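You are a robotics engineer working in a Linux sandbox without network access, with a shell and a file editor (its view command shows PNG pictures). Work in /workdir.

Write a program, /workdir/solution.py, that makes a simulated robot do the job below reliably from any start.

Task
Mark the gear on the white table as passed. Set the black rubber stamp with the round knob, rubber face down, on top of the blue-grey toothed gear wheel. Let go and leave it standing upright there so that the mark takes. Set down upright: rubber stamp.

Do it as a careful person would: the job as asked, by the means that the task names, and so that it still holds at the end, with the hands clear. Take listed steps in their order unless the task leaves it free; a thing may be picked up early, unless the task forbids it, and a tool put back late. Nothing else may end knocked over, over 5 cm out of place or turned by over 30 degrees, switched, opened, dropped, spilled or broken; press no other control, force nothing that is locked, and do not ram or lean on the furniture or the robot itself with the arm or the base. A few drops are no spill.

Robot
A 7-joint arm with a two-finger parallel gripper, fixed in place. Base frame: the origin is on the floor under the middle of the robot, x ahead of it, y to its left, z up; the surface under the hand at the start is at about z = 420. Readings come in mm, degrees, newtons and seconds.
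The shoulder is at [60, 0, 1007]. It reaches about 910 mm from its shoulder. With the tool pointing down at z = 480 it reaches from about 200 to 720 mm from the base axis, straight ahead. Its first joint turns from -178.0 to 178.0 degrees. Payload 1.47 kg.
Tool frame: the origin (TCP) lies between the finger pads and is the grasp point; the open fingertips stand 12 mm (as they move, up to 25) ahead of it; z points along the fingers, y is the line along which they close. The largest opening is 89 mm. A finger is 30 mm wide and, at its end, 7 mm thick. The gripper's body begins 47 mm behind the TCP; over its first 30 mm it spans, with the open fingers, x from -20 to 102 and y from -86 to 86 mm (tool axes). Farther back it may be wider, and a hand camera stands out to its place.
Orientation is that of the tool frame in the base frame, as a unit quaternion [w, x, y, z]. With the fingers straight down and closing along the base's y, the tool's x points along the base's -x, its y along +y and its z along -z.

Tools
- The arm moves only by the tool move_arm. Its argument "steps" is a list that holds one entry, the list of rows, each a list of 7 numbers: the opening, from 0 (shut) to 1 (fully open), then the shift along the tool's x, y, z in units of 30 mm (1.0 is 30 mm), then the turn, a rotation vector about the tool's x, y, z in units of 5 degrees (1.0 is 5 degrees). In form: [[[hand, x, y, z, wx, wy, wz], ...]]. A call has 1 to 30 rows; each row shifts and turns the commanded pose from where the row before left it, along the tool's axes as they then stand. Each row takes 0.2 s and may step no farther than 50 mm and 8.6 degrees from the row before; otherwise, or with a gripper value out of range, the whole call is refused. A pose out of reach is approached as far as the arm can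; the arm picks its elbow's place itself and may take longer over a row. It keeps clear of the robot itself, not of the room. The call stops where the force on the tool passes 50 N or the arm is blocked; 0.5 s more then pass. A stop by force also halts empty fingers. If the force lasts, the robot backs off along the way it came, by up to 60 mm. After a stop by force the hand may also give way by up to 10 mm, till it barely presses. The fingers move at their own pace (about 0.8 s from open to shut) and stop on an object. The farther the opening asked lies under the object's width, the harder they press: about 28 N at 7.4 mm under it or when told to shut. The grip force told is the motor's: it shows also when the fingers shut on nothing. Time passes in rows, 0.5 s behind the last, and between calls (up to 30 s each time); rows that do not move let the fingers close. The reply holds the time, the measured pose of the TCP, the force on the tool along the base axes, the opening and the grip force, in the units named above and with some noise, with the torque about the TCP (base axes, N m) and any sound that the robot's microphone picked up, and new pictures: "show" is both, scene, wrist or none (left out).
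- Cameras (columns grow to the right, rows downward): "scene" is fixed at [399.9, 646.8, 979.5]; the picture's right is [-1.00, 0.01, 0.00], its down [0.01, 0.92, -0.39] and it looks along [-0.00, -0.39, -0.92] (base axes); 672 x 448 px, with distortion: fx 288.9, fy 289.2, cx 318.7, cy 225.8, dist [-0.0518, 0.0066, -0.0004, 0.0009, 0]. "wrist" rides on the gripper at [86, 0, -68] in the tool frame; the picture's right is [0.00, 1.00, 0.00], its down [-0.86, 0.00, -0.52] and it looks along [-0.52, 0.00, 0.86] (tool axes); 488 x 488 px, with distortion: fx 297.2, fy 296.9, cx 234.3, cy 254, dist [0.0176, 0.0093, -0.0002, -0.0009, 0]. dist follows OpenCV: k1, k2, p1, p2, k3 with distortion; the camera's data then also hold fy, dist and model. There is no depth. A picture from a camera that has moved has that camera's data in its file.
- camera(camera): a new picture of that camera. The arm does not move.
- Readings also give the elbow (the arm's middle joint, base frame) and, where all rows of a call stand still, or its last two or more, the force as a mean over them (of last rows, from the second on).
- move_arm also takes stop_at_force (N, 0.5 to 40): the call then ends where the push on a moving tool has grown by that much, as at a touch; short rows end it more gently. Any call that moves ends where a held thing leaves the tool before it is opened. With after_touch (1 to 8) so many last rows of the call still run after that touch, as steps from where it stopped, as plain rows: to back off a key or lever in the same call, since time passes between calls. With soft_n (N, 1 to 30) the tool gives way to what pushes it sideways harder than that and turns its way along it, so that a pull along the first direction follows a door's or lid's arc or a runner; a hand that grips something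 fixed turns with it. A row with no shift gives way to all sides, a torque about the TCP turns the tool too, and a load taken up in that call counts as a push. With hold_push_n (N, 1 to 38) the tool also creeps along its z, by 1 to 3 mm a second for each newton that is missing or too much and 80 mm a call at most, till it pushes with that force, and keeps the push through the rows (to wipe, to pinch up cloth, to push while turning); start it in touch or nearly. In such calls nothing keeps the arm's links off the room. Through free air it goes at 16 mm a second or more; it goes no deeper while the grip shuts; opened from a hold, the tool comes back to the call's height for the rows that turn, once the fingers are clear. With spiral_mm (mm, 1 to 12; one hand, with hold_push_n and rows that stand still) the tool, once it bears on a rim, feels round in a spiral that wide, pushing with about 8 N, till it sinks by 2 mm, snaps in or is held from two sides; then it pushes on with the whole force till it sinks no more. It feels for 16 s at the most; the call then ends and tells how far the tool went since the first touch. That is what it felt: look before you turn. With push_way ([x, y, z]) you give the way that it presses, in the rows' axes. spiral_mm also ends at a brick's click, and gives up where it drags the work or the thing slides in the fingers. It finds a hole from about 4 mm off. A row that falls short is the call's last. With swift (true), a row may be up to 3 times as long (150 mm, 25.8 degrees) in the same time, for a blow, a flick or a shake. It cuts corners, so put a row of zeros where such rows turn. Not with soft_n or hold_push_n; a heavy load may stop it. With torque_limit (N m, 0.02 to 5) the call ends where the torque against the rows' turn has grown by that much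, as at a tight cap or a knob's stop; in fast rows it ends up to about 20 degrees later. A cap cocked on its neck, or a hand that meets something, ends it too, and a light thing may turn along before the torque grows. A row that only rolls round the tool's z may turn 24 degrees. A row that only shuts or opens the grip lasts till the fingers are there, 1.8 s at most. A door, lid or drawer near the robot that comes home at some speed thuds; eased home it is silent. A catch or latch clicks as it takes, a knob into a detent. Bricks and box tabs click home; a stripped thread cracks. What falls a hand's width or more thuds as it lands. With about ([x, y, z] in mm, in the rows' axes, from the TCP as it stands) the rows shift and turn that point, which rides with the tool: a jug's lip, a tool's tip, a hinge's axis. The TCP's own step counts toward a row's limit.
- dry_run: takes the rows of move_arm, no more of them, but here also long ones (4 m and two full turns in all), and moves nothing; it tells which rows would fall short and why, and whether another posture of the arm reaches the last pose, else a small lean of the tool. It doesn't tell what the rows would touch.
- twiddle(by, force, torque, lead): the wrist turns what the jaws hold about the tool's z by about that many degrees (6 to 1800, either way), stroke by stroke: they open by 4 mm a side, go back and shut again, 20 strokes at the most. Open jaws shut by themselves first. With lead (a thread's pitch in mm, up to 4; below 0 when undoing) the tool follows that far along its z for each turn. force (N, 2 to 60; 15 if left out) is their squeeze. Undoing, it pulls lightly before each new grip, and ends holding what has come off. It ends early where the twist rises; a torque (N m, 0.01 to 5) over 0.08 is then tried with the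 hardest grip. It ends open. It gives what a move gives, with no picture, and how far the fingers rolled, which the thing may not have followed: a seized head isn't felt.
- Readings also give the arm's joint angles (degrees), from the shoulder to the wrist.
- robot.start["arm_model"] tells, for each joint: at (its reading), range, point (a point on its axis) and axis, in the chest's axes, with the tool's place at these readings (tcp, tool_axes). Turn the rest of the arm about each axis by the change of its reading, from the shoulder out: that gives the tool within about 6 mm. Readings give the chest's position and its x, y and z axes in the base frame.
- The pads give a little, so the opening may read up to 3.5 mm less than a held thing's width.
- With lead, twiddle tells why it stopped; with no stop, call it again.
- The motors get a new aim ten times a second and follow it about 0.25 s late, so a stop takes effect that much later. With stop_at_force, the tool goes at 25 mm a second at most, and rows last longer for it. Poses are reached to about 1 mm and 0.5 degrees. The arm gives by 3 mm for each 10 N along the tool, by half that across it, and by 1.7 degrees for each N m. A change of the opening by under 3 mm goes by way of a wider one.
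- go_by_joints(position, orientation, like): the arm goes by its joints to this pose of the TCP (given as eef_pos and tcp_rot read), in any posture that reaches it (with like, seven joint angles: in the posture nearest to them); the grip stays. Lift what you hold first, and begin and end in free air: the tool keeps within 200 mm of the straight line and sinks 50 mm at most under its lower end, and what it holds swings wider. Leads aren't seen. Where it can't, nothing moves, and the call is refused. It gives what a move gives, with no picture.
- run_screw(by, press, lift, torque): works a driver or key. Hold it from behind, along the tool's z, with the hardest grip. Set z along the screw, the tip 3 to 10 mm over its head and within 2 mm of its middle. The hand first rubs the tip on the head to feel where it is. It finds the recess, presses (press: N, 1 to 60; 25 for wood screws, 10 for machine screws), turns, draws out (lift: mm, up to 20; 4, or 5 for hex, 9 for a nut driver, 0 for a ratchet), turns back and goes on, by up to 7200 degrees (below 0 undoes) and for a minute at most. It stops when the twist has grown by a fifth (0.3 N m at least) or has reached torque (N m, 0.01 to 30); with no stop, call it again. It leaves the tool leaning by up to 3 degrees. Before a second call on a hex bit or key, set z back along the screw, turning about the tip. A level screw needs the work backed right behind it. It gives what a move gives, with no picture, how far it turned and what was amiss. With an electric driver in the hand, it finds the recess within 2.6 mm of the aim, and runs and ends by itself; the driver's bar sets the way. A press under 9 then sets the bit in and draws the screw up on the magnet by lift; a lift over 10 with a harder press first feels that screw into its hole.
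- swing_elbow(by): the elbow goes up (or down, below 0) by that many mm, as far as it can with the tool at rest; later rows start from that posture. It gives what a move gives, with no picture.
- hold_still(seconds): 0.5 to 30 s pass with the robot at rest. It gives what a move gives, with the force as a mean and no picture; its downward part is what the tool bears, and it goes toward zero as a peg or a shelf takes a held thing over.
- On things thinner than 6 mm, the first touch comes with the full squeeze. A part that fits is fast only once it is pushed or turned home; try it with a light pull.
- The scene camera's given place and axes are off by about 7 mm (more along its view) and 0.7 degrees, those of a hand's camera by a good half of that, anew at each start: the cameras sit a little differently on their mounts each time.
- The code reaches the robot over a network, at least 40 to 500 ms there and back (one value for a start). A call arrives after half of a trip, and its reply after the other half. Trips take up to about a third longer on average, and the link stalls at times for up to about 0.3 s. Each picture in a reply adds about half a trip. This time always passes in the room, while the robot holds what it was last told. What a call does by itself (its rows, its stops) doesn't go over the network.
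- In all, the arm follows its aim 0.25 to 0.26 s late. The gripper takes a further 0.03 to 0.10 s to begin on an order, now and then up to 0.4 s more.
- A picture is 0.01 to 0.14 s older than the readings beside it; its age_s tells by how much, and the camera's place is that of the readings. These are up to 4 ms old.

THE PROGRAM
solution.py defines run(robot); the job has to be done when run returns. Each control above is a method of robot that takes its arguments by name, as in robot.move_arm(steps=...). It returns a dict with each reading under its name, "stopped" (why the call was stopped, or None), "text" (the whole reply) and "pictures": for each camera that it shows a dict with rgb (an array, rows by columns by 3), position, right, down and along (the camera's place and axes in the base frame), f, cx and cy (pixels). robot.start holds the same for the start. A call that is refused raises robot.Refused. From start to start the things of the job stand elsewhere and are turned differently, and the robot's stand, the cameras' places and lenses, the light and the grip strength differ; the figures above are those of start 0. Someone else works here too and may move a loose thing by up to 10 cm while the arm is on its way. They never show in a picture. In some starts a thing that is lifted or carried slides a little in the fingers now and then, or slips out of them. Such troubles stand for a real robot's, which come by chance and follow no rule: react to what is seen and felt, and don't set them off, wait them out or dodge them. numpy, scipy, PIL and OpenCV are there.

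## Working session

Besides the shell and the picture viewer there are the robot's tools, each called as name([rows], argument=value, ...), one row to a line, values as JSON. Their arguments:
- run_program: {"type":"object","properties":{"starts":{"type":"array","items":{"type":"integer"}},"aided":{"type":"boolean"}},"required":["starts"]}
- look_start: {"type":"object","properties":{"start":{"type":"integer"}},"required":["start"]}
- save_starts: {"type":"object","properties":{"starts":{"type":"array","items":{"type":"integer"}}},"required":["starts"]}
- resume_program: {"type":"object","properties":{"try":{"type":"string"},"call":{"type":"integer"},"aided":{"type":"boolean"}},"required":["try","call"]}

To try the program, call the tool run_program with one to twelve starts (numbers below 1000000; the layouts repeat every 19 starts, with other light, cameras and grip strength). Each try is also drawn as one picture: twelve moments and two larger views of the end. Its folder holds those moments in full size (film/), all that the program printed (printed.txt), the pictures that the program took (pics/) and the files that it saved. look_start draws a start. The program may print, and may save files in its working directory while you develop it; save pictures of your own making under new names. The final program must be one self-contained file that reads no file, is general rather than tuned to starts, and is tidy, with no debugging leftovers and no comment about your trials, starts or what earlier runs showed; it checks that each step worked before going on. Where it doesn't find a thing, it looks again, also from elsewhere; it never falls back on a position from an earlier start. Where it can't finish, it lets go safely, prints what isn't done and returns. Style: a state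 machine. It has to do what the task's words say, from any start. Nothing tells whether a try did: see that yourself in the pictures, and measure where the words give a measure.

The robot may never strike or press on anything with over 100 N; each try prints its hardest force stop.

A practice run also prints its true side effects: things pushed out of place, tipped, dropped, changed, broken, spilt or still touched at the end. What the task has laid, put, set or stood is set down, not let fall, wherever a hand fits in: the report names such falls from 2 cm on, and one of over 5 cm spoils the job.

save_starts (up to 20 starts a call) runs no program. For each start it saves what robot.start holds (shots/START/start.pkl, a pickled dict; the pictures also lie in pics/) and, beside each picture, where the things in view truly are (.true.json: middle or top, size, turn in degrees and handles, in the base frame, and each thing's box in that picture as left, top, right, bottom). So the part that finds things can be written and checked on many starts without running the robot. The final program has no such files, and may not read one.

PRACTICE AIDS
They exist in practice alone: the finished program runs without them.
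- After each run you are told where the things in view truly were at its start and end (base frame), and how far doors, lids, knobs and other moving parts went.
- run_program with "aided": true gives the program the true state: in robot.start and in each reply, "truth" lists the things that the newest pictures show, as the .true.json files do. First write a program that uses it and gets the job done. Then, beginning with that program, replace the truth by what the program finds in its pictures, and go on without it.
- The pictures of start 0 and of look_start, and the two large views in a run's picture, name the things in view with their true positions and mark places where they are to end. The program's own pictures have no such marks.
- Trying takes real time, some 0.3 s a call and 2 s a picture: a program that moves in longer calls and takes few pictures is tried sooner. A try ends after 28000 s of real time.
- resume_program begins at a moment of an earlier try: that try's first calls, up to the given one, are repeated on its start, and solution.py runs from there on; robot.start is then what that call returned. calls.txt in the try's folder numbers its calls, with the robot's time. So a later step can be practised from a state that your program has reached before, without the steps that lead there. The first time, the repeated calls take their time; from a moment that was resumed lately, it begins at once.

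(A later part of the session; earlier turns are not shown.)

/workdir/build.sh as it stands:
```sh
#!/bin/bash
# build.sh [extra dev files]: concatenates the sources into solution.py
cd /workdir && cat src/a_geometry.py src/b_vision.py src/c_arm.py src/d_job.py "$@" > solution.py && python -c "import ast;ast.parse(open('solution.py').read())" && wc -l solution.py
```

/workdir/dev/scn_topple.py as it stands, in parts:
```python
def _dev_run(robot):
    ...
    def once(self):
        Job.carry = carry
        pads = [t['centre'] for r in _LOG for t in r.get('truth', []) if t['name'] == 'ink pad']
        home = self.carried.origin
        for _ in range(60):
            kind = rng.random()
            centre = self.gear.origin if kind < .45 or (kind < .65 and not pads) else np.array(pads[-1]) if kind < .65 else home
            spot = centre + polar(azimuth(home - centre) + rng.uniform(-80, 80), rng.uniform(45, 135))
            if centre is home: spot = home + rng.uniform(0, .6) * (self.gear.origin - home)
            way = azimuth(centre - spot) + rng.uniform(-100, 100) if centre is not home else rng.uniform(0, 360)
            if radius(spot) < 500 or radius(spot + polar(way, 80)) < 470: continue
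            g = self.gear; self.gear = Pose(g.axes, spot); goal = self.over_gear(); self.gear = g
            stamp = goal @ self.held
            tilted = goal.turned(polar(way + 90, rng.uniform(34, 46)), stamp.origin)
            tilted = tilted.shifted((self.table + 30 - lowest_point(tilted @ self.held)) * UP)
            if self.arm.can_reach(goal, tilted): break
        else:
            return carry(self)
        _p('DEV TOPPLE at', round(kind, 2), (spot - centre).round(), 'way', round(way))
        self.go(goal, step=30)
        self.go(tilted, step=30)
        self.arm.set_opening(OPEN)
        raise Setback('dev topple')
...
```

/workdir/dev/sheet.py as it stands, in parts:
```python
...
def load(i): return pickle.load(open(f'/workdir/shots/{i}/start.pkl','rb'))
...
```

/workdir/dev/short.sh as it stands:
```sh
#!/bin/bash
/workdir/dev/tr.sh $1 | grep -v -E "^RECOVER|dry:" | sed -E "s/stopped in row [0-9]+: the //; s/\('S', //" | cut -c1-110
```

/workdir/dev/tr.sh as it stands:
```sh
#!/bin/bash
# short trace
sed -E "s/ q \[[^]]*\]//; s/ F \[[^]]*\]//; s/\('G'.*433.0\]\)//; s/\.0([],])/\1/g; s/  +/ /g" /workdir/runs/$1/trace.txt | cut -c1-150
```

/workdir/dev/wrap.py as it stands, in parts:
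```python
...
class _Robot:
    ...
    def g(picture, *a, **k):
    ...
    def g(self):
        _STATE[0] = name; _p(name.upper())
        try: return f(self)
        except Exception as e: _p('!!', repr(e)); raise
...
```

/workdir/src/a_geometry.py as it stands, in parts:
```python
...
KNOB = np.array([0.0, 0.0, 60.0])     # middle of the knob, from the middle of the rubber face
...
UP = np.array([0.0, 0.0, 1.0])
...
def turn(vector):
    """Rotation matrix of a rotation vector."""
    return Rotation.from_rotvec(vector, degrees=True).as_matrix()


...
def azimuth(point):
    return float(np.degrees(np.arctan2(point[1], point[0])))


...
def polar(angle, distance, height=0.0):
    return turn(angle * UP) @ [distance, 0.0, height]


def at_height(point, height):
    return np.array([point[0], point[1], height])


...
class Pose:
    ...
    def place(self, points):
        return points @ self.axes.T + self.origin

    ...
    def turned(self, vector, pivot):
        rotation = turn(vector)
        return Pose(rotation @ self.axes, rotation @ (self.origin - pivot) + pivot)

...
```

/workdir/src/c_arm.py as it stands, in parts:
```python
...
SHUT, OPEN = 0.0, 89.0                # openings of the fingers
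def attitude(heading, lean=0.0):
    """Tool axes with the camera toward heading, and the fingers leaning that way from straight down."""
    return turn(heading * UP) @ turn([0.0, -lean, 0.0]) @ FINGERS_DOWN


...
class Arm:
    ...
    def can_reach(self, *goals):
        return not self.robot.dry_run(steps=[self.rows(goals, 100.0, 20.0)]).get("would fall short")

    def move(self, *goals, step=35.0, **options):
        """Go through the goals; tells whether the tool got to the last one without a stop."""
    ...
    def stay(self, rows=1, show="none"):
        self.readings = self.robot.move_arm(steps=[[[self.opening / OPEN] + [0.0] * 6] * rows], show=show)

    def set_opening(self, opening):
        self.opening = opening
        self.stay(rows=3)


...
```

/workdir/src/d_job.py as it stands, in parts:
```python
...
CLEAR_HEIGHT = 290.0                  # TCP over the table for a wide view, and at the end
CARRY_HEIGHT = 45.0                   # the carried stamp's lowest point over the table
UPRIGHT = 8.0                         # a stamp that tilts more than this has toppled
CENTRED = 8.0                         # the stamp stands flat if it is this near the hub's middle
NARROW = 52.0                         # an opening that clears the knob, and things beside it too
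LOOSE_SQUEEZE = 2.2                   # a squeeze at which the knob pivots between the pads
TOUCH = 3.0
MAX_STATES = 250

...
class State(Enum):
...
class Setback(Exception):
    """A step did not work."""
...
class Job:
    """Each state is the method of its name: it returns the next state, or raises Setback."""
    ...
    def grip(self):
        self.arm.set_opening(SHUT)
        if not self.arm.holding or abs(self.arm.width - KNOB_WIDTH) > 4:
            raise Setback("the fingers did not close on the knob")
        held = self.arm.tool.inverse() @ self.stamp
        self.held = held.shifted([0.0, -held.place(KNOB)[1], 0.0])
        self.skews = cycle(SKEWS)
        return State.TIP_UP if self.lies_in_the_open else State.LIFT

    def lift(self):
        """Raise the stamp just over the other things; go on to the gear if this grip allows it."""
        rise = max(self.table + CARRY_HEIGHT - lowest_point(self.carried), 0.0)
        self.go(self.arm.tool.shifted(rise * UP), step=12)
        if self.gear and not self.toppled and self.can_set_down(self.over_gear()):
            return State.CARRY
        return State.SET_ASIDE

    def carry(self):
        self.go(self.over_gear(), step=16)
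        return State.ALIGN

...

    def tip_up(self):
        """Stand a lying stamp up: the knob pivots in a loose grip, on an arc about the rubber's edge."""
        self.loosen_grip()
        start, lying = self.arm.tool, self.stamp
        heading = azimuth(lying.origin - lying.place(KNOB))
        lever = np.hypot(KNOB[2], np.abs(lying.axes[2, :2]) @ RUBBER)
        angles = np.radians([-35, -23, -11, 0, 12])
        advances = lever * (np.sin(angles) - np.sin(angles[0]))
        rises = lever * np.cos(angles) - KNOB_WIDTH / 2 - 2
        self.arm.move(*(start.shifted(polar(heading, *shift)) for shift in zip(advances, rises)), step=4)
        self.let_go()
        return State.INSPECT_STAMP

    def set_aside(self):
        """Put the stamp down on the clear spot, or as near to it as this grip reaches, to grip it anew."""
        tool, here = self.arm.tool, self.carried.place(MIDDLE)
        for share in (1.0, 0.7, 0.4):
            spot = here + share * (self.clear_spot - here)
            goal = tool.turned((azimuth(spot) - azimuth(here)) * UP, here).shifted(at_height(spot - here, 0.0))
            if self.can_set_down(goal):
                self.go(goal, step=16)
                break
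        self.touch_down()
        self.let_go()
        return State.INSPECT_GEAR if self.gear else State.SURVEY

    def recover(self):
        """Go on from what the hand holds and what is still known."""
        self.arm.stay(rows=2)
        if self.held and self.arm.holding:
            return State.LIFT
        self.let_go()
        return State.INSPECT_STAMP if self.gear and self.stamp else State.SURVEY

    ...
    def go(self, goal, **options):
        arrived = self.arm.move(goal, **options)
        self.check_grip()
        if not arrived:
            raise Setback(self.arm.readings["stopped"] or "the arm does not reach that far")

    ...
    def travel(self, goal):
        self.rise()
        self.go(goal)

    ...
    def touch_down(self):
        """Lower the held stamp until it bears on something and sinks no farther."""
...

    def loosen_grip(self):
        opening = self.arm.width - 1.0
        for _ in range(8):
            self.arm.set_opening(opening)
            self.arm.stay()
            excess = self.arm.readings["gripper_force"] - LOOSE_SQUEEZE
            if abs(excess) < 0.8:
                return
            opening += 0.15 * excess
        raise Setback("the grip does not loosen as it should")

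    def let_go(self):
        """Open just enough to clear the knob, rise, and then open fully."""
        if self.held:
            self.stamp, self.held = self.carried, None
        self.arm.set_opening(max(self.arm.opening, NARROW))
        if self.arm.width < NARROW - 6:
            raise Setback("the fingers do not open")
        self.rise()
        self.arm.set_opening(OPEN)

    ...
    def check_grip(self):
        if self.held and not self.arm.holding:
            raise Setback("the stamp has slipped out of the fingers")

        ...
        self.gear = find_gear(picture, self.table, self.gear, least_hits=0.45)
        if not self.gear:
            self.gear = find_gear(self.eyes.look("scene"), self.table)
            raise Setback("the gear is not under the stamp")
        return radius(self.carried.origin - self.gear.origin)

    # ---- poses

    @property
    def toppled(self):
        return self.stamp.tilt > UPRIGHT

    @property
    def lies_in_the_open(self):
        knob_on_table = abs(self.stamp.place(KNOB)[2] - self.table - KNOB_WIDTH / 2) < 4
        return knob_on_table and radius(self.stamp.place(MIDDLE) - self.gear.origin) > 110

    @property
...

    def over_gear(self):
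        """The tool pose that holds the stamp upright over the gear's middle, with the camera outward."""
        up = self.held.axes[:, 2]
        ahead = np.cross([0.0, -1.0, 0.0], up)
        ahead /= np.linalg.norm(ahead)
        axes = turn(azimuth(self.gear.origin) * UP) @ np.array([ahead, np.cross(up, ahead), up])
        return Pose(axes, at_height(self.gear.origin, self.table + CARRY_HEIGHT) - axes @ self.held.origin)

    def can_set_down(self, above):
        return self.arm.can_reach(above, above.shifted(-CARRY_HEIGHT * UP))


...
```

```bash
cd /workdir && cat > dev/loose.py <<'EOF'
import pickle,glob,numpy as np
for d in sorted(glob.glob('runs/01[3-9]_*')):
    try: L=pickle.load(open(d+'/log.pkl','rb'))
    except Exception as e: print(d,'nolog'); continue
    print(d)
    out=[]
    for r in L:
        if 25<r['grip_width']<36:
            s=[t for t in r.get('truth',[]) if t['name']=='rubber stamp']
            out.append('%s:%.0f w%.1f F%.1f t%s'%(r['state'][:3],r['eef_pos'][2],r['grip_width'],r['gripper_force'],s[0]['tilt'] if s else '-'))
    print('  '+' | '.join(out[:42]))
EOF
python dev/loose.py; cat runs/018_start53/calls.txt | sed -n 24,44p | cut -c1-200
```

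```text
runs/013_start53
  des:452 w31.6 F22.5 t89 | des:452 w31.6 F14.1 t89 | des:452 w31.6 F9.4 t89 | des:452 w31.6 F7.6 t89 | des:452 w31.6 F2.9 t89 | des:452 w31.6 F2.6 t89 | des:452 w31.6 F2.5 t89 | des:452 w31.6 F0.6 t89 | des:452 w31.6 F0.1 t89 | des:452 w32.7 F0.1 t89 | des:452 w31.5 F23.4 t89 | des:452 w31.5 F3.5 t89 | des:465 w31.5 F3.8 t76 | des:478 w31.8 F0.1 t81 | des:483 w28.9 F0.1 t89 | des:495 w28.9 F0.0 t89 | des:508 w28.9 F0.0 t89 | des:521 w28.9 F0.1 t89 | des:521 w28.9 F0.1 t89 | des:487 w28.9 F0.1 t89
runs/014_start63
  gri:449 w31.2 F28.0 t89 | swi:449 w31.2 F2.5 t89 | swi:510 w31.2 F2.4 t29 | swi:510 w31.2 F2.3 t28 | swi:510 w31.2 F25.8 t28 | set:495 w31.2 F25.8 t28 | set:495 w31.2 F25.8 t28 | gri:449 w31.4 F27.8 t89 | swi:449 w31.4 F8.5 t89 | swi:508 w31.4 F3.5 t36 | swi:508 w31.4 F3.6 t36 | swi:507 w31.4 F25.0 t36 | set:492 w31.4 F25.7 t36 | set:492 w31.4 F25.3 t36 | gri:449 w31.5 F27.9 t89 | swi:449 w31.5 F2.1 t89 | swi:508 w31.5 F2.3 t22 | swi:508 w31.5 F2.0 t22 | swi:508 w31.5 F24.8 t22 | set:497 w31.5 F24.4 t22 | set:497 w31.5 F24.9 t22 | gri:484 w30.6 F27.3 t0 | lif:530 w30.6 F27.5 t0 | car:528 w30.6 F27.7 t1 | ali:529 w30.6 F27.7 t1 | set:511 w30.6 F27.9 t0 | set:511 w30.6 F27.6 t0 | set:511 w30.6 F27.7 t0
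runs/015_start54
  gri:448 w31.5 F28.1 t89 | swi:448 w31.5 F2.7 t89 | swi:506 w31.5 F2.0 t24 | swi:506 w31.5 F2.1 t24 | swi:506 w31.5 F24.9 t24 | set:495 w31.5 F25.4 t24 | set:495 w31.5 F25.0 t25 | gri:449 w31.8 F28.3 t89 | swi:449 w31.8 F1.0 t89 | swi:509 w30.3 F0.5 t0 | swi:509 w30.3 F0.0 t0 | swi:509 w29.9 F27.6 t0 | set:509 w29.9 F27.8 t0 | gri:484 w31.1 F27.9 t0 | lif:528 w31.1 F27.6 t0 | car:529 w31.1 F27.6 t0 | ali:529 w31.1 F27.7 t0 | ali:528 w31.1 F27.9 t0 | ali:528 w31.1 F27.7 t0 | set:510 w31.1 F27.4 t0 | set:510 w31.1 F28.2 t0 | set:510 w31.1 F28.1 t0
runs/016_start53
  gri:450 w31.6 F23.0 t89 | swi:450 w31.6 F5.9 t89 | swi:455 w31.9 F1.8 t89 | swi:454 w31.9 F2.4 t89 | swi:454 w31.6 F21.1 t89 | set:455 w31.6 F20.7 t89 | gri:449 w31.6 F22.9 t89 | swi:449 w31.6 F2.6 t89 | swi:507 w31.6 F2.7 t29 | swi:507 w31.6 F2.9 t28 | swi:507 w31.6 F21.0 t28 | car:537 w31.6 F21.4 t28 | car:537 w31.6 F21.0 t28 | set:502 w31.6 F21.1 t28 | set:501 w31.6 F21.1 t29 | gri:447 w31.6 F23.3 t89 | swi:447 w31.6 F1.2 t89 | swi:507 w31.0 F1.5 t2 | swi:507 w31.0 F1.1 t2 | swi:506 w31.0 F21.1 t2 | set:506 w31.0 F20.9 t0 | gri:485 w30.9 F23.2 t0 | lif:528 w30.3 F22.7 t2 | gri:483 w30.5 F22.4 t0 | lif:528 w30.5 F22.7 t0 | car:527 w30.5 F22.6 t1 | ali:527 w30.5 F22.5 t1 | set:513 w30.5 F23.1 t1 | set:513 w30.5 F23.1 t1 | set:513 w30.5 F23.5 t0
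runs/017_start63
  gri:448 w31.6 F27.6 t89 | tip:448 w31.6 F1.5 t89 | tip:448 w31.6 F1.8 t89 | tip:491 w30.5 F0.0 t89 | gri:448 w31.6 F27.9 t89 | lif:493 w31.6 F27.5 t89 | set:493 w31.6 F28.3 t89 | set:448 w31.6 F27.8 t115 | set:448 w31.6 F27.9 t115 | gri:447 w31.6 F28.0 t89 | lif:492 w31.6 F27.7 t89 | set:492 w31.6 F28.1 t89 | set:447 w31.6 F28.0 t115 | set:447 w31.6 F28.3 t115 | gri:448 w31.7 F27.9 t89 | lif:495 w31.7 F27.6 t89 | set:495 w31.7 F27.7 t89 | set:448 w31.7 F29.2 t115 | set:448 w31.7 F27.5 t115 | gri:450 w31.1 F28.2 t114 | gri:450 w31.6 F28.2 t89 | lif:494 w31.6 F27.7 t89 | set:493 w31.6 F28.0 t89 | set:450 w31.6 F28.0 t115 | set:450 w31.6 F28.1 t115 | gri:449 w31.4 F27.4 t89 | lif:495 w31.4 F27.9 t89 | set:495 w31.4 F27.8 t89 | set:449 w31.4 F28.1 t114 | set:449 w31.4 F28.1 t115 | gri:450 w31.4 F27.3 t114 | lif:494 w31.4 F26.5 t114 | set:494 w31.4 F27.7 t114 | set:450 w31.4 F27.8 t115 | set:450 w31.4 F27.8 t115 | gri:451 w31.6 F27.9 t115 | lif:495 w31.6 F27.7 t115 | set:494 w31.6 F28.4 t115 | set:451 w31.6 F27.5 t115 | set:451 w31.6 F28.0 t115 | gri:450 w31.7 F28.2 t115 | lif:495 w31.1 F28.0 t113
runs/018_start53
  gri:449 w31.8 F23.7 t89 | tip:449 w31.8 F1.3 t89 | tip:449 w31.8 F1.8 t89 | tip:492 w31.8 F1.7 t36 | gri:448 w31.7 F22.8 t89 | tip:448 w31.7 F0.7 t89 | tip:448 w31.7 F1.0 t89 | tip:448 w31.7 F1.3 t89 | tip:448 w31.7 F1.2 t89 | tip:448 w31.7 F0.5 t89 | tip:448 w31.7 F1.0 t89 | tip:448 w31.7 F3.6 t89 | tip:448 w31.7 F3.6 t89 | tip:448 w31.7 F3.6 t89 | tip:448 w31.7 F3.2 t89 | tip:448 w31.7 F3.3 t89 | tip:448 w31.7 F3.4 t89 | tip:448 w31.7 F1.9 t89 | tip:448 w31.7 F1.7 t89 | tip:490 w31.7 F1.7 t37 | gri:449 w31.6 F22.5 t89 | tip:449 w31.6 F1.7 t89 | tip:449 w31.6 F2.1 t89 | tip:492 w31.6 F1.4 t35 | gri:449 w31.5 F22.4 t89 | tip:449 w31.5 F2.0 t89 |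 tip:449 w31.5 F1.9 t89 | tip:491 w31.5 F1.5 t36 | gri:448 w31.4 F23.0 t89 | tip:448 w31.4 F5.3 t89 | tip:448 w31.4 F1.8 t89 | tip:491 w31.4 F1.1 t36 | gri:450 w31.7 F22.8 t89 | tip:450 w31.7 F1.1 t89 | tip:450 w31.7 F1.4 t89 | tip:450 w31.7 F1.1 t89 | tip:450 w31.7 F0.8 t89 | tip:450 w31.7 F0.6 t89 | tip:450 w31.7 F0.6 t89 | tip:450 w31.7 F3.5 t89 | tip:450 w31.7 F3.4 t89 | tip:450 w31.7 F3.3 t89
runs/019_start61
  gri:450 w31.6 F27.3 t108 | tip:450 w31.6 F2.3 t108 | tip:450 w31.6 F2.3 t108 | tip:496 w31.6 F2.4 t52 | gri:450 w31.8 F27.5 t108 | tip:450 w31.8 F1.5 t108 | tip:450 w31.8 F1.1 t108 | tip:450 w31.8 F1.8 t108 | tip:450 w31.8 F1.6 t108 | tip:495 w31.8 F1.7 t53 | gri:449 w31.7 F28.3 t108 | tip:449 w31.7 F2.0 t108 | tip:449 w31.7 F1.7 t108 | tip:495 w31.7 F2.1 t53 | gri:448 w32.4 F27.8 t108 | tip:448 w32.4 F2.6 t108 | tip:448 w32.4 F1.5 t108 | tip:495 w31.9 F1.7 t60 | gri:449 w31.4 F28.1 t89 | tip:449 w31.4 F10.0 t89 | tip:449 w31.4 F1.4 t89 | tip:449 w31.4 F1.8 t89 | tip:449 w31.4 F1.9 t89 | tip:491 w30.5 F0.0 t89 | gri:449 w31.4 F27.7 t89 | tip:449 w33.5 F0.0 t89 | tip:449 w31.2 F2.0 t89 | tip:491 w31.2 F1.8 t39 | gri:449 w31.6 F27.9 t89 | tip:449 w31.6 F1.1 t89 | tip:449 w31.6 F1.4 t89 | tip:449 w31.6 F1.3 t89 | tip:449 w31.6 F1.3 t89 | tip:449 w31.6 F1.0 t89 | tip:449 w31.6 F1.5 t89 | tip:491 w31.6 F0.9 t35 | gri:447 w31.7 F27.4 t89 | tip:446 w31.7 F2.1 t89 | tip:446 w31.7 F2.7 t89 | tip:489 w31.7 F1.6 t35 | gri:448 w31.6 F28.4 t89 | tip:448 w31.6 F1.6 t89
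24 41.0 s move_arm
25 46.9 s move_arm
26 49.8 s move_arm
27 50.8 s move_arm
28 55.1 s move_arm
29 56.7 s move_arm
30 57.2 s dry_run
31 60.1 s move_arm
32 61.8 s move_arm
33 64.8 s move_arm
34 65.8 s move_arm
35 70.1 s move_arm
36 71.0 s move_arm
37 78.7 s move_arm
38 80.2 s move_arm
39 81.2 s move_arm
40 86.7 s move_arm
41 88.4 s move_arm
42 90.5 s move_arm
43 92.5 s move_arm
44 95.2 s move_arm
```

```bash
cd /workdir && cat > dev/exp_reach.py <<'EOF'


def _dev_run(robot):
    job = Job(robot); arm = job.arm
    job.travel(Pose(attitude(40, 10), polar(40, 560, 600)))
    for z in (520, 482):
        for lean in (-12, 0, 35, 42, 50, 58):
            print(z, lean, [r for r in range(400, 801, 40) if arm.can_reach(Pose(attitude(40, lean), polar(40, r, z)))])
EOF
./build.sh dev/wrap.py dev/exp_reach.py
python - <<'EOF'
import json,glob,numpy as np
R=[]
for s in range(19):
    for f in glob.glob(f'/workdir/shots/{s}/pics/*scene.true.json')+glob.glob(f'/workdir/shots/{s}/*scene.true.json'):
        T=json.load(open(f)); T=T if isinstance(T,list) else T.get('things',T)
        d={t['name']:np.array(t['centre']) for t in T}
        print(s,{k[:6]:(int(np.hypot(*v[:2])),int(np.degrees(np.arctan2(v[1],v[0])))) for k,v in d.items()})
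EOF
```

```text
962 solution.py
0 {'rubber': (589, 14), 'drive ': (682, 72), 'ink pa': (789, 36)}
1 {'rubber': (440, -18), 'drive ': (674, 1), 'ink pa': (579, -18)}
2 {'rubber': (585, 30), 'drive ': (534, 73), 'ink pa': (713, 43)}
3 {'rubber': (735, 53), 'drive ': (562, 61)}
4 {'rubber': (540, 32), 'drive ': (629, 50), 'ink pa': (751, 23)}
5 {'rubber': (431, 26), 'drive ': (452, 75)}
6 {'rubber': (432, 9), 'drive ': (682, 45)}
7 {'rubber': (379, 43), 'drive ': (557, 71)}
8 {'rubber': (530, -2), 'drive ': (545, 36)}
9 {'rubber': (581, 35), 'drive ': (695, 48)}
10 {'rubber': (375, -1), 'drive ': (584, 14), 'ink pa': (700, 2)}
11 {'rubber': (450, 31), 'drive ': (610, 63)}
12 {'rubber': (579, 18), 'drive ': (466, 36)}
13 {'rubber': (494, 50), 'drive ': (673, 63), 'ink pa': (812, 40)}
14 {'rubber': (724, 18), 'drive ': (561, 52)}
15 {'rubber': (564, 29), 'drive ': (618, 69)}
16 {'rubber': (729, 12), 'drive ': (463, 52), 'ink pa': (807, 23)}
17 {'rubber': (634, -2), 'drive ': (678, 54), 'ink pa': (649, 20)}
18 {'rubber': (469, 52), 'drive ': (532, 78), 'ink pa': (700, 45)}
```

run_program(starts=[3], aided=true)

```text
start 3: the program ran to its end; ended at 43 s after 133 calls; force stops 0; side effects: none; picture: runs/020_start3/film.png
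truly, at the start (base frame, mm): rubber stamp middle [433.0, 594.0, 459.0], turned 33.0 degrees; drive gear middle [266.0, 496.0, 433.0], turned 85.0 degrees
truly, at the end (base frame, mm): rubber stamp middle [433.0, 594.0, 459.0], turned 33.0 degrees; drive gear middle [266.0, 496.0, 433.0], turned 85.0 degrees; ink pad middle [550.0, 510.0, 428.0], turned 45.0 degrees
520 -12 [400, 440, 480, 520, 560, 600, 640]
520 0 [400, 440, 480, 520, 560, 600, 640, 680, 720]
520 35 [440, 480, 520, 560, 600, 640, 680, 720, 760, 800]
520 42 [480, 520, 560, 600, 640, 680, 720, 760, 800]
520 50 [480, 520, 560, 600, 640, 680, 720, 760, 800]
520 58 [480, 520, 560, 600, 640, 680, 720, 760, 800]
482 -12 [400, 440, 480, 520, 560, 600, 640]
482 0 [400, 440, 480, 520, 560, 600, 640, 680]
482 35 [440, 480, 520, 560, 600, 640, 680, 720, 760]
482 42 [440, 480, 520, 560, 600, 640, 680, 720, 760]
482 50 [440, 480, 520, 560, 600, 640, 680, 720, 760]
482 58 [480, 520, 560, 600, 640, 680, 720, 760]
```

```bash
cd /workdir && cp src/d_job.py dev/d_job_v3.py && python - <<'EOF'
import re
p='src/d_job.py'; s=open(p).read()
def rep(a,b):
    global s
    assert s.count(a)==1,(s.count(a),a)
    s=s.replace(a,b)
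def block(start,end,new):
    global s
    i=s.index(start); j=s.index(end,i)
    s=s[:i]+new+s[j:]
rep('''LOOSE_SQUEEZE = 2.2                   # a squeeze at which the knob pivots between the pads
TOUCH = 3.0
''','''LOOSE_SQUEEZE = 3.0                   # a squeeze at which the knob pivots between the pads
SWING_SHORTFALL = 10.5                # tilt at which the pads' friction stops that swing, per newton
TOUCH = 3.0                           # a push that tells of a touch
''')
rep("return State.TIP_UP if self.lies_in_the_open else State.LIFT","return State.TIP_UP if self.toppled else State.LIFT")
rep('''        if self.gear and not self.toppled and self.can_set_down(self.over_gear()):''','''        if self.gear and not self.toppled and self.can_set_down(self.upright_over(self.gear.origin)):''')
s=s.replace("self.go(self.over_gear(), step=16)","self.go(self.upright_over(self.gear.origin), step=16)")
block("    def tip_up(self):","    def recover(self):",'''    def tip_up(self):
        """Let a toppled stamp swing down in a loose grip; the hand leans so as to make up for the shortfall."""
        shortfall = SWING_SHORTFALL * self.loosen_grip()
        tool, knob = self.arm.tool, self.held.place(KNOB)
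        ahead, _, along = self.held.origin - knob
        pitch = np.degrees(np.arctan2(ahead, along))
        angle, lean, height = azimuth(tool.origin), 20 + np.copysign(shortfall, pitch), self.table + HANG_HEIGHT
        for goal in (Pose(tool.axes, at_height(tool.origin, height)),
                     Pose(attitude(angle, lean), polar(angle, 560, height))):
            if not self.arm.move(goal, step=8):
                self.arm.move(goal, step=8)
        self.arm.set_opening(SHUT)
        self.check_grip()
        tilt = pitch + lean
        self.held = self.held.turned([0.0, np.clip(tilt, -shortfall, shortfall) - tilt, 0.0], knob)
        return State.SET_ASIDE

    def set_aside(self):
        """Stand the stamp on the clear spot, or as near to it as this grip reaches, to grip it anew."""
        here = self.carried.origin
        goals = (self.upright_over(here + share * (self.clear_spot - here)) for share in (1.0, 0.7, 0.4, 0.0))
        self.go(next(filter(self.can_set_down, goals), self.arm.tool), step=16)
        self.touch_down()
        self.let_go()
        return State.INSPECT_GEAR if self.gear else State.SURVEY

''')
block("    def loosen_grip(self):","    def let_go(self):",'''    def loosen_grip(self):
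        """Ease the squeeze while the stamp still rests on something; tells the squeeze that is left."""
        opening = self.arm.width - 1.35
        for _ in range(8):
            self.arm.set_opening(opening)
            self.arm.stay()
            squeeze = self.arm.readings["gripper_force"]
            if abs(squeeze - LOOSE_SQUEEZE) < 0.75:
                return squeeze
            opening += 0.15 * (squeeze - LOOSE_SQUEEZE)
            self.arm.set_opening(SHUT)
        raise Setback("the grip does not loosen as it should")

''')
block('''    @property
    def lies_in_the_open''','''    @property
    def carried''','')
block("    def over_gear(self):","    def can_set_down",'''    def upright_over(self, spot):
        """The tool pose that holds the stamp upright over a spot, with the camera outward."""
        up = self.held.axes[:, 2]
        ahead = np.cross([0.0, -1.0, 0.0], up)
        ahead /= np.linalg.norm(ahead)
        axes = turn(azimuth(spot) * UP) @ np.array([ahead, np.cross(up, ahead), up])
        return Pose(axes, at_height(spot, self.table + CARRY_HEIGHT) - axes @ self.held.origin)

''')
rep('''CARRY_HEIGHT = 45.0                   # the carried stamp's lowest point over the table
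''','''HANG_HEIGHT = 115.0                   # TCP over the table at which the stamp hangs free
CARRY_HEIGHT = 45.0                   # the carried stamp's lowest point over the table
''')
open(p,'w').write(s)
p='dev/scn_topple.py'; s=open(p).read()
rep("g = self.gear; self.gear = Pose(g.axes, spot); goal = self.over_gear(); self.gear = g","goal = self.upright_over(spot)")
open(p,'w').write(s)
EOF
grep -n "over_gear" src/*.py dev/scn_*.py; ./build.sh dev/wrap.py dev/scn_topple.py
```

```text
983 solution.py
```

run_program(starts=[65,66,67,68,69,70,71,72,73,74,75,76], aided=true)

```text
start 65: the program ran to its end; ended at 71 s after 45 calls; force stops 0; side effects: none; picture: runs/021_start65/film.png
truly, at the start (base frame, mm): rubber stamp middle [530.0, -26.0, 459.0], turned -49.0 degrees; drive gear middle [441.0, 321.0, 433.0], turned 87.0 degrees; ink pad middle [715.0, 275.0, 428.0], turned 45.0 degrees
truly, at the end (base frame, mm): rubber stamp middle [440.0, 320.0, 485.0], turned -24.0 degrees; drive gear middle [441.0, 321.0, 433.0], turned 87.0 degrees; ink pad middle [715.0, 275.0, 428.0], turned 45.0 degrees
CARRY: dev topple
Done: the stamp stands upright on the gear.

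start 66: the program ran to its end; ended at 110 s after 67 calls; force stops 0; side effects: none; picture: runs/021_start66/film.png
truly, at the start (base frame, mm): rubber stamp middle [475.0, 336.0, 459.0], turned 123.0 degrees; drive gear middle [463.0, 519.0, 433.0], turned 1.0 degrees
truly, at the end (base frame, mm): rubber stamp middle [463.0, 518.0, 485.0], turned 157.0 degrees; drive gear middle [463.0, 519.0, 433.0], turned 1.0 degrees; ink pad middle [716.0, 404.0, 428.0], turned 45.0 degrees
CARRY: dev topple
SET_ASIDE: the stamp has slipped out of the fingers
Done: the stamp stands upright on the gear.

start 67: the program ran to its end; ended at 75 s after 45 calls; force stops 0; side effects: none; picture: runs/021_start67/film.png
truly, at the start (base frame, mm): rubber stamp middle [375.0, -9.0, 459.0], turned -125.0 degrees; drive gear middle [565.0, 149.0, 433.0], turned 60.0 degrees; ink pad middle [700.0, 34.0, 428.0], turned 0.0 degrees
truly, at the end (base frame, mm): rubber stamp middle [564.0, 147.0, 485.0], turned -134.0 degrees; drive gear middle [565.0, 149.0, 433.0], turned 60.0 degrees; ink pad middle [700.0, 34.0, 428.0], turned 0.0 degrees
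CARRY: dev topple
Done: the stamp stands upright on the gear.

start 68: the program ran to its end; ended at 76 s after 45 calls; force stops 0; side effects: none; picture: runs/021_start68/film.png
truly, at the start (base frame, mm): rubber stamp middle [384.0, 235.0, 459.0], turned -66.0 degrees; drive gear middle [268.0, 548.0, 433.0], turned 157.0 degrees
truly, at the end (base frame, mm): rubber stamp middle [268.0, 547.0, 485.0], turned -1.0 degrees; drive gear middle [268.0, 548.0, 433.0], turned 157.0 degrees; ink pad middle [476.0, 447.0, 428.0], turned 45.0 degrees
CARRY: dev topple
Done: the stamp stands upright on the gear.

start 69: the program ran to its end; ended at 76 s after 46 calls; force stops 0; side effects: none; picture: runs/021_start69/film.png
truly, at the start (base frame, mm): rubber stamp middle [549.0, 186.0, 459.0], turned -28.0 degrees; drive gear middle [373.0, 280.0, 433.0], turned -74.0 degrees
truly, at the end (base frame, mm): rubber stamp middle [375.0, 282.0, 485.0], turned 9.0 degrees; drive gear middle [373.0, 280.0, 433.0], turned -74.0 degrees; ink pad middle [613.0, 377.0, 428.0], turned 45.0 degrees
CARRY: dev topple
Done: the stamp stands upright on the gear.

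start 70: the program ran to its end; ended at 225 s after 120 calls; force stops 0; side effects: none; picture: runs/021_start70/film.png
truly, at the start (base frame, mm): rubber stamp middle [318.0, 379.0, 459.0], turned -168.0 degrees; drive gear middle [297.0, 604.0, 433.0], turned 40.0 degrees; ink pad middle [622.0, 523.0, 428.0], turned 45.0 degrees
truly, at the end (base frame, mm): rubber stamp middle [297.0, 604.0, 485.0], turned 172.0 degrees; drive gear middle [297.0, 604.0, 433.0], turned 41.0 degrees
CARRY: dev topple
CARRY: the stamp has slipped out of the fingers
TIP_UP: the stamp has slipped out of the fingers
INSPECT_STAMP: the stamp is not where it was seen
Done: the stamp stands upright on the gear.

start 71: the program ran to its end; ended at 1024 s after 1109 calls; force stops 0; side effects: stamp tipped; stamp was dropped, not set down; rubber stamp was let fall 6 cm into its place; picture: runs/021_start71/film.png
truly, at the start (base frame, mm): rubber stamp middle [689.0, 225.0, 459.0], turned -112.0 degrees; drive gear middle [342.0, 445.0, 433.0], turned -10.0 degrees
truly, at the end (base frame, mm): rubber stamp middle [442.0, 622.0, 436.0], turned 114.0 degrees; drive gear middle [342.0, 445.0, 433.0], turned -10.0 degrees; ink pad middle [639.0, 422.0, 428.0], turned 45.0 degrees
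out of reach
INSPECT_STAMP: the stamp is out of reach
INSPECT_STAMP: the stamp is out of reach
INSPECT_STAMP: the stamp is out of reach
INSPECT_STAMP: the stamp is out of reach
INSPECT_STAMP: the stamp is out of reach
INSPECT_STAMP: the stamp is out of reach
INSPECT_STAMP: the stamp is out of reach
INSPECT_STAMP: the stamp is out of reach
INSPECT_STAMP: the stamp is out of reach
INSPECT_STAMP: the stamp is out of reach
INSPECT_STAMP: the stamp is out of reach
INSPECT_STAMP: the stamp is out of reach
INSPECT_STAMP: the stamp is out of reach
INSPECT_STAMP: the stamp is out of reach
INSPECT_STAMP: the stamp is out of reach
INSPECT_STAMP: the stamp is out of reach
INSPECT_STAMP: the stamp is out of reach
INSPECT_STAMP: the stamp is out of reach
INSPECT_STAMP: the stamp is out of reach
INSPECT_STAMP: the stamp is out of reach
INSPECT_STAMP: the stamp is out of reach
INSPECT_STAMP: the stamp is out of reach
INSPECT_STAMP: the stamp is out of reach
INSPECT_STAMP: the stamp is out of reach
INSPECT_STAMP: the stamp is out of reach
INSPECT_STAMP: the stamp is out of reach
INSPECT_STAMP: the stamp is out of reach
INSPECT_STAMP: the stamp is out of reach
INSPECT_STAMP: the stamp is out of reach
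INSPECT_STAMP: the stamp is out of reach
INSPECT_STAMP: the stamp is out of reach
INSPECT_STAMP: the stamp is out of reach
INSPECT_STAMP: the stamp is out of reach
INSPECT_STAMP: the stamp is out of reach
INSPECT_STAMP: the stamp is out of reach
INSPECT_STAMP: the stamp is out of reach
INSPECT_STAMP: the stamp is out of reach
INSPECT_STAMP: the stamp is out of reach
INSPECT_STAMP: the stamp is out of reach
INSPECT_STAMP: the stamp is out of reach
INSPECT_STAMP: the stamp is out of reach
INSPECT_STAMP: the stamp is out of reach
INSPECT_STAMP: the stamp is out of reach
INSPECT_STAMP: the stamp is out of reach
INSPECT_STAMP: the stamp is out of reach
INSPECT_STAMP: the stamp is out of reach
INSPECT_STAMP: the stamp is out of reach
INSPECT_STAMP: the stamp is out of reach
INSPECT_STAMP: the stamp is out of reach
INSPECT_STAMP: the stamp is out of reach
INSPECT_STAMP: the stamp is out of reach
INSPECT_STAMP: the stamp is out of reach
INSPECT_STAMP: the stamp is out of reach
INSPECT_STAMP: the stamp is out of reach
INSPECT_STAMP: the stamp is out of reach
INSPECT_STAMP: the stamp is out of reach
INSPECT_STAMP: the stamp is out of reach
INSPECT_STAMP: the stamp is out of reach
INSPECT_STAMP: the stamp is out of reach
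Not done: the stamp could not be seen to stand upright on the gear.

start 72: the program ran to its end; ended at 74 s after 47 calls; force stops 0; side effects: none; picture: runs/021_start72/film.png
truly, at the start (base frame, mm): rubber stamp middle [491.0, 278.0, 459.0], turned -155.0 degrees; drive gear middle [219.0, 578.0, 433.0], turned -80.0 degrees
truly, at the end (base frame, mm): rubber stamp middle [218.0, 578.0, 485.0], turned -129.0 degrees; drive gear middle [219.0, 578.0, 433.0], turned -80.0 degrees
CARRY: dev topple
Done: the stamp stands upright on the gear.

start 73: the program ran to its end; ended at 459 s after 215 calls; force stops 0; side effects: none; picture: runs/021_start73/film.png
truly, at the start (base frame, mm): rubber stamp middle [713.0, 154.0, 459.0], turned -75.0 degrees; drive gear middle [284.0, 366.0, 433.0], turned -87.0 degrees
truly, at the end (base frame, mm): rubber stamp middle [285.0, 366.0, 485.0], turned 69.0 degrees; drive gear middle [284.0, 366.0, 433.0], turned -87.0 degrees
CARRY: dev topple
TIP_UP: the grip does not loosen as it should
LIFT: the stamp has slipped out of the fingers
CARRY: the stamp has slipped out of the fingers
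SET_ASIDE: the stamp has slipped out of the fingers
TIP_UP: the stamp has slipped out of the fingers
INSPECT_STAMP: the stamp is not where it was seen
Done: the stamp stands upright on the gear.

start 74: the program ran to its end; ended at 180 s after 90 calls; force stops 0; side effects: none; picture: runs/021_start74/film.png
truly, at the start (base frame, mm): rubber stamp middle [634.0, -24.0, 459.0], turned -112.0 degrees; drive gear middle [392.0, 554.0, 433.0], turned 118.0 degrees
truly, at the end (base frame, mm): rubber stamp middle [391.0, 553.0, 485.0], turned -87.0 degrees; drive gear middle [392.0, 554.0, 433.0], turned 118.0 degrees
CARRY: dev topple
INSPECT_STAMP: the stamp is not where it was seen
DESCEND: the stamp has moved
Done: the stamp stands upright on the gear.

start 75: the program ran to its end; ended at 97 s after 60 calls; force stops 0; side effects: none; picture: runs/021_start75/film.png
truly, at the start (base frame, mm): rubber stamp middle [289.0, 370.0, 459.0], turned -53.0 degrees; drive gear middle [103.0, 522.0, 433.0], turned -25.0 degrees; ink pad middle [492.0, 498.0, 428.0], turned 45.0 degrees
truly, at the end (base frame, mm): rubber stamp middle [104.0, 522.0, 485.0], turned -31.0 degrees; drive gear middle [103.0, 522.0, 433.0], turned -25.0 degrees
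CARRY: the stamp has slipped out of the fingers
CARRY: the stamp has slipped out of the fingers
Done: the stamp stands upright on the gear.

start 76: the program ran to its end; ended at 97 s after 47 calls; force stops 0; side effects: none; picture: runs/021_start76/film.png
truly, at the start (base frame, mm): rubber stamp middle [570.0, 151.0, 459.0], turned 155.0 degrees; drive gear middle [204.0, 651.0, 433.0], turned 159.0 degrees
truly, at the end (base frame, mm): rubber stamp middle [206.0, 652.0, 485.0], turned -172.0 degrees; drive gear middle [204.0, 651.0, 433.0], turned 159.0 degrees
CARRY: dev topple
Done: the stamp stands upright on the gear.
```

```bash
cd /workdir && dev/short.sh 021_start71 | head -60; echo; dev/short.sh 021_start73 | grep -v find_gear | sed -n 20,150p
```

```text
SURVEY
 0.9 1 w [490 -85 720] w 88.9 0.0 [689, 225, 459], -112, 0) 
 find_gear None 0.2s
 find_stamp [691.6 225. 455.8] yaw 68 tilt 0.4 h0.95 m0.04 b1.39 0.6s 
 2.7 1 s [490 -85 720] w 88.9 0.1 [689, 225, 459], -112, 0) 
 find_gear [342.8 452.7 428.5] yaw -0 tilt 0.0 h1.00 m0.00 b1.62 0.1s 
INSPECT_GEAR
 9.8 30 n [368 424 609] w 88.9 0.0 [689, 225, 459], -112, 0) 
 11.0 2 n [342 452 601] w 88.9 0.1 [689, 225, 459], -112, 0) 
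 12.1 1 w [342 452 601] w 88.9 0.0 [689, 225, 459], -112, 0) 
 find_gear [341.6 444.5 432.9] yaw 0 tilt 0.0 h1.00 m0.00 b1.66 0.1s 
INSPECT_STAMP
 15.9 14 n [695 227 600] w 88.9 0.0 [689, 225, 459], -112, 0) 
 17.0 1 w [695 226 600] w 88.9 0.1 [689, 225, 459], -112, 0) 
 find_stamp [689.2 225. 458.8] yaw 68 tilt 0.6 h1.00 m0.00 b1.28 0.1s 
DESCEND
 18.6 1 n [688 225 593] w 88.9 0.0 [689, 225, 459], -112, 0) 
 21.8 6 n [687 224 537] w 88.9 0.0 [689, 225, 459], -112, 0) 
 22.9 1 w [687 224 537] w 88.9 0.1 [689, 225, 459], -112, 0) 
 find_stamp [689.3 224.9 459.2] yaw 68 tilt 0.4 h1.00 m0.00 b1.31 0.1s 
 26.2 6 n [689 226 483] w 88.9 0.0 [689, 225, 459], -112, 0) 
 27.3 1 w [689 226 482] w 88.9 0.1 [689, 225, 459], -112, 0) 
 find_stamp [689.4 224.8 459.4] yaw 68 tilt 0.3 h1.00 m0.00 b1.39 0.1s 
GRIP
 29.6 3 n [689 226 483] w 30.9 24.7 [689, 226, 459], -112, 0) 
LIFT
 31.3 4 n [690 226 527] w 30.9 24.7 [689, 226, 504], -112, 0) 
DEV TOPPLE at 0.43 [85. 65. 0.] way -97
 36.1 14 n [427 510 526] w 30.9 24.6 [427, 509, 502], -80, 1) 
 38.3 6 n [422 470 517] w 30.9 25.0 [424, 484, 498], -76, 38) 
 40.4 3 n [422 470 517] w 88.7 0.1 [442, 622, 436], 114, 89) 
 41.6 2 n [422 470 517] w 88.7 0.1 [442, 622, 436], 114, 89) 
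 43.1 3 n [422 470 517] w 88.7 0.1 [442, 622, 436], 114, 89) 
 45.0 5 n [423 468 601] w 88.7 0.1 [442, 622, 436], 114, 89) 
 46.5 3 n [423 468 600] w 88.7 0.0 [442, 622, 436], 114, 89) 
INSPECT_STAMP
 49.2 8 n [422 473 600] w 88.7 0.0 [442, 622, 436], 114, 89) 
 50.3 1 w [422 472 600] w 88.7 0.1 [442, 622, 436], 114, 89) 
 find_stamp None 6.3s
!! Setback('the stamp is not where it was seen')
 57.0 2 n [422 472 600] w 88.7 0.1 [442, 622, 436], 114, 89) 
 58.4 3 n [422 472 600] w 88.7 0.1 [442, 622, 436], 114, 89) 
 59.9 3 n [422 472 600] w 88.7 0.1 [442, 622, 436], 114, 89) 
SURVEY
 62.7 10 n [507 185 709] w 88.7 0.0 [442, 622, 436], 114, 89) 
 63.8 1 w [508 184 708] w 88.7 0.0 [442, 622, 436], 114, 89) 
 find_stamp None 5.4s
 72.0 10 n [308 443 710] w 88.7 0.0 [442, 622, 436], 114, 89) 
 73.1 1 w [308 442 710] w 88.7 0.1 [442, 622, 436], 114, 89) 
 find_stamp [444.4 623.8 433.7] yaw -66 tilt 90.4 h0.81 m0.01 b1.22 1.7s 
INSPECT_GEAR
 76.4 4 n [342 445 600] w 88.7 0.2 [442, 622, 436], 114, 89) 
 77.5 1 w [342 445 600] w 88.7 0.1 [442, 622, 436], 114, 89) 
 find_gear [341.2 444.2 433.2] yaw 0 tilt 0.0 h1.00 m0.00 b1.64 0.1s 
INSPECT_STAMP
 80.2 7 n [462 630 600] w 88.7 0.2 [442, 622, 436], 114, 89) 
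 81.3 1 w [462 629 600] w 88.7 0.1 [442, 622, 436], 114, 89) 
 find_stamp [443.1 623.4 434.1] yaw -67 tilt 88.4 h0.97 m0.01 b1.36 0.1s 
!! Setback('the stamp is out of reach')
 84.2 2 n [462 629 600] w 88.7 0.0 [442, 622, 436], 114, 89) 

GRIP
 29.2 3 n [713 154 483] w 31.2 28.2 [713, 154, 459], -75, 0) 
LIFT
 30.8 4 n [713 155 526] w 31.2 28.1 [713, 155, 503], -75, 0) 
DEV TOPPLE at 0.77 [-137. 67. -14.] way 144
 33.8 6 n [577 220 526] w 31.2 27.8 [577, 220, 502], -67, 0) 
 35.9 5 n [544 244 517] w 31.2 27.2 [556, 236, 498], -73, 37) 
 38.0 3 n [545 244 518] w 88.8 0.0 [560, 264, 436], -17, 89) 
 39.3 2 n [545 244 518] w 88.8 0.0 [560, 264, 436], -17, 89) 
 40.7 3 n [545 244 518] w 88.8 0.0 [560, 264, 436], -17, 89) 
 42.6 5 n [544 243 599] w 88.8 0.0 [560, 264, 436], -17, 89) 
 44.1 3 n [544 243 600] w 88.8 0.1 [560, 264, 436], -17, 89) 
INSPECT_STAMP
 46.4 7 n [546 244 599] w 88.8 0.0 [560, 264, 436], -17, 89) 
 47.4 1 w [547 244 599] w 88.8 0.0 [560, 264, 436], -17, 89) 
 find_stamp [558.6 263.5 434.3] yaw -17 tilt 86.3 h0.99 m0.00 b1.26 1.5s 
DESCEND
 51.7 7 n [565 284 559] w 88.8 0.0 [560, 264, 436], -17, 89) 
 53.6 3 n [565 284 559] w 51.6 0.0 [560, 264, 436], -17, 89) 
 56.7 6 n [566 284 503] w 51.6 0.0 [560, 264, 436], -17, 89) 
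 57.8 1 w [565 284 502] w 51.6 0.1 [560, 264, 436], -17, 89) 
 find_stamp [559. 263.8 435.3] yaw -16 tilt 89.5 h0.96 m0.00 b1.45 0.1s 
 61.2 6 n [565 283 447] w 51.6 0.1 [560, 264, 436], -17, 89) 
 62.3 1 w [564 283 447] w 51.6 0.1 [560, 264, 436], -17, 89) 
 find_stamp [559.5 264.7 435.1] yaw 164 tilt 87.7 h0.77 m0.01 b1.51 8.2s 
GRIP
 71.4 3 n [565 283 448] w 31.5 27.7 [559, 263, 436], -16, 89) 
TIP_UP
 72.8 3 n [564 283 448] w 31.5 6.6 [559, 263, 436], -16, 89) 
 74.4 1 n [564 283 448] w 31.5 27.0 [559, 263, 436], -16, 89) 
 76.1 3 n [564 283 447] w 31.5 27.8 [559, 263, 436], -16, 89) 
 77.5 3 n [565 283 447] w 33.9 0.0 [559, 263, 436], -16, 89) 
 78.6 1 n [564 283 447] w 33.9 0.1 [559, 263, 436], -16, 89) 
 80.5 3 n [565 283 447] w 31.5 27.9 [559, 263, 436], -16, 89) 
 82.0 3 n [565 283 447] w 32.8 0.0 [559, 263, 436], -16, 89) 
 83.2 1 n [565 283 447] w 32.8 0.0 [559, 263, 436], -16, 89) 
 84.8 3 n [565 283 447] w 31.3 27.8 [559, 263, 436], -16, 89) 
 86.4 3 n [565 283 447] w 32.5 0.0 [559, 263, 436], -16, 89) 
 87.5 1 n [565 283 447] w 32.5 0.0 [559, 263, 436], -16, 89) 
 89.1 3 n [565 283 448] w 31.5 27.7 [559, 263, 436], -16, 89) 
 90.6 3 n [565 283 447] w 32.7 0.0 [559, 263, 436], -16, 89) 
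 91.7 1 n [565 283 448] w 32.7 0.1 [559, 263, 436], -16, 89) 
 93.5 3 n [565 283 448] w 31.3 28.0 [559, 263, 436], -16, 89) 
 95.0 3 n [565 283 448] w 32.5 0.2 [559, 263, 436], -16, 89) 
 96.2 1 n [565 283 448] w 32.5 0.2 [559, 263, 436], -16, 89) 
 97.9 3 n [565 283 448] w 31.7 27.7 [559, 263, 436], -16, 89) 
 99.3 3 n [565 283 448] w 31.7 0.7 [559, 263, 436], -16, 89) 
 100.5 1 n [565 283 448] w 31.7 0.4 [559, 263, 436], -16, 89) 
 102.2 3 n [565 283 448] w 31.7 24.1 [559, 263, 436], -16, 89) 
 103.7 3 n [565 283 448] w 31.7 0.8 [559, 263, 436], -16, 89) 
 104.7 1 n [565 283 448] w 31.7 0.1 [559, 263, 436], -16, 89) 
 106.4 3 n [565 283 448] w 31.7 24.0 [559, 263, 436], -16, 89) 
!! Setback('the grip does not loosen as it should')
 107.7 2 n [565 283 448] w 31.7 23.9 [559, 263, 436], -16, 89) 
LIFT
 109.9 4 n [564 284 494] w 0.0 22.7 [562, 274, 436], -15, 89) 
!! Setback('the stamp has slipped out of the fingers')
 110.9 2 n [565 284 494] w 0.0 22.6 [562, 274, 436], -15, 89) held thing left the tool; the commande 
 113.1 3 n [565 284 494] w 52.2 0.0 [562, 274, 436], -15, 89) 
 115.2 6 n [564 284 598] w 52.2 0.1 [562, 274, 436], -15, 89) 
 117.0 3 n [565 285 599] w 88.5 0.0 [562, 274, 436], -15, 89) 
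INSPECT_STAMP
 119.3 7 n [565 286 600] w 88.5 0.1 [562, 274, 436], -15, 89) 
 120.4 1 w [565 286 600] w 88.5 0.0 [562, 274, 436], -15, 89) 
 find_stamp [560.9 273.7 434.4] yaw -15 tilt 87.5 h1.00 m0.00 b1.33 1.5s 
DESCEND
 124.6 7 n [566 293 557] w 88.5 0.1 [562, 274, 436], -15, 89) 
 126.5 3 n [566 294 557] w 52.0 0.0 [562, 274, 436], -15, 89) 
 129.5 6 n [568 294 504] w 52.0 0.0 [562, 274, 436], -15, 89) 
 130.6 1 w [567 294 504] w 52.0 0.1 [562, 274, 436], -15, 89) 
 find_stamp [561.5 273.8 435. ] yaw -15 tilt 89.6 h0.95 m0.04 b1.47 0.1s 
 133.9 6 n [567 295 448] w 52.0 0.1 [562, 274, 436], -15, 89) 
 135.0 1 w [567 295 448] w 52.0 0.0 [562, 274, 436], -15, 89) 
 find_stamp [561.1 273.4 434.3] yaw 165 tilt 89.5 h0.81 m0.01 b1.52 1.7s 
GRIP
 138.7 3 n [567 295 448] w 31.7 28.0 [561, 274, 436], -15, 89) 
TIP_UP
 140.2 3 n [567 294 448] w 31.7 11.0 [561, 274, 436], -15, 89) 
 141.8 1 n [567 294 448] w 31.7 1.9 [561, 274, 436], -15, 89) 
 143.4 3 n [567 294 448] w 31.7 24.8 [561, 274, 436], -15, 89) 
 144.9 3 n [567 294 448] w 31.7 3.3 [561, 274, 436], -15, 89) 
 146.0 1 n [567 294 448] w 31.7 2.6 [561, 274, 436], -15, 89) 
 149.1 11 n [566 294 532] w 31.7 3.2 [563, 283, 500], -15, 34) 
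 152.0 10 n [498 259 535] w 31.7 3.1 [488, 254, 501], -62, 28) 
 153.6 3 n [498 259 535] w 31.7 25.4 [488, 254, 501], -62, 28) 
SET_ASIDE
 158.2 16 n [706 151 538] w 31.7 25.3 [712, 152, 502], -77, 1) 
 163.8 30 n [708 152 494] w 31.7 25.5 [714, 153, 459], -77, 1) force on the tool changed by as much 
 165.2 25 n [708 152 494] w 31.7 25.4 [714, 153, 459], -77, 1) force on the tool changed by as much a 
 166.9 3 n [708 152 494] w 51.9 0.0 [714, 153, 459], -77, 0) 
 169.2 6 n [708 152 600] w 51.9 0.1 [714, 153, 459], -77, 0) 
 171.1 3 n [708 152 600] w 88.8 0.1 [714, 153, 459], -77, 0) 
INSPECT_GEAR
 175.5 17 n [284 365 597] w 88.8 0.2 [714, 153, 459], -77, 0) 
 176.6 1 w [284 365 597] w 88.8 0.1 [714, 153, 459], -77, 0) 
INSPECT_STAMP
 181.9 17 n [711 155 598] w 88.8 0.0 [714, 153, 459], -77, 0) 
 183.7 1 w [711 153 598] w 88.8 0.1 [714, 153, 459], -77, 0) 
 find_stamp [713. 152.6 457.4] yaw 102 tilt 0.6 h0.99 m0.00 b1.28 0.1s 
DESCEND
 185.5 1 n [713 153 591] w 88.8 0.0 [714, 153, 459], -77, 0) 
 188.6 6 n [714 152 536] w 88.8 0.1 [714, 153, 459], -77, 0) 
 189.7 1 w [714 152 536] w 88.8 0.0 [714, 153, 459], -77, 0) 
 find_stamp [713.3 152.8 458.6] yaw 103 tilt 0.4 h1.00 m0.00 b1.34 0.1s 
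 193.0 6 n [713 153 481] w 88.8 0.1 [714, 153, 459], -77, 0) 
 194.1 1 w [713 153 481] w 88.8 0.2 [714, 153, 459], -77, 0) 
 find_stamp [713.8 153. 458.7] yaw 103 tilt 0.4 h1.00 m0.00 b1.42 0.1s 
GRIP
 196.4 3 n [713 153 481] w 31.2 27.7 [714, 153, 459], -77, 0) 
LIFT
 198.1 4 n [713 154 525] w 31.2 27.6 [713, 154, 502], -77, 0) 
CARRY
 202.6 30 n [548 296 527] w 0.0 23.2 [618, 318, 436], -5, 89) held thing left the tool; the command 
!! Setback('the stamp has slipped out of the fingers')
 203.9 2 n [550 294 527] w 0.0 22.4 [618, 318, 436], -5, 89) 
 205.9 3 n [550 294 527] w 51.5 0.1 [618, 318, 436], -5, 89) 
 207.8 4 n [549 294 599] w 52.0 0.0 [618, 318, 436], -5, 89) 
 209.6 3 n [549 294 600] w 88.8 0.1 [618, 318, 436], -5, 89) 
INSPECT_STAMP
 211.2 3 n [550 294 598] w 88.8 0.1 [618, 318, 436], -5, 89) 
 212.3 1 w [551 294 598] w 88.8 0.1 [618, 318, 436], -5, 89) 
 find_stamp [617.2 317.9 434.5] yaw -5 tilt 85.1 h0.99 m0.01 b1.24 1.2s 
DESCEND
 217.3 8 n [619 340 563] w 88.8 0.1 [618, 318, 436], -5, 89) 
 219.9 3 n [619 340 563] w 51.9 0.0 [618, 318, 436], -5, 89) 
 223.0 6 n [619 337 510] w 51.7 0.0 [618, 318, 436], -5, 89) 
 224.1 1 w [619 337 510] w 51.7 0.1 [618, 318, 436], -5, 89) 
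 find_stamp [617.6 318.4 436.2] yaw -6 tilt 88.7 h0.89 m0.00 b1.42 0.1s 
 227.4 6 n [620 341 455] w 52.0 0.1 [618, 318, 436], -5, 89) 
 228.5 1 w [620 340 454] w 51.4 0.1 [618, 318, 436], -5, 89) 
 find_stamp [617.7 316.8 433.6] yaw 175 tilt 90.3 h0.86 m0.01 b1.53 0.1s 
```

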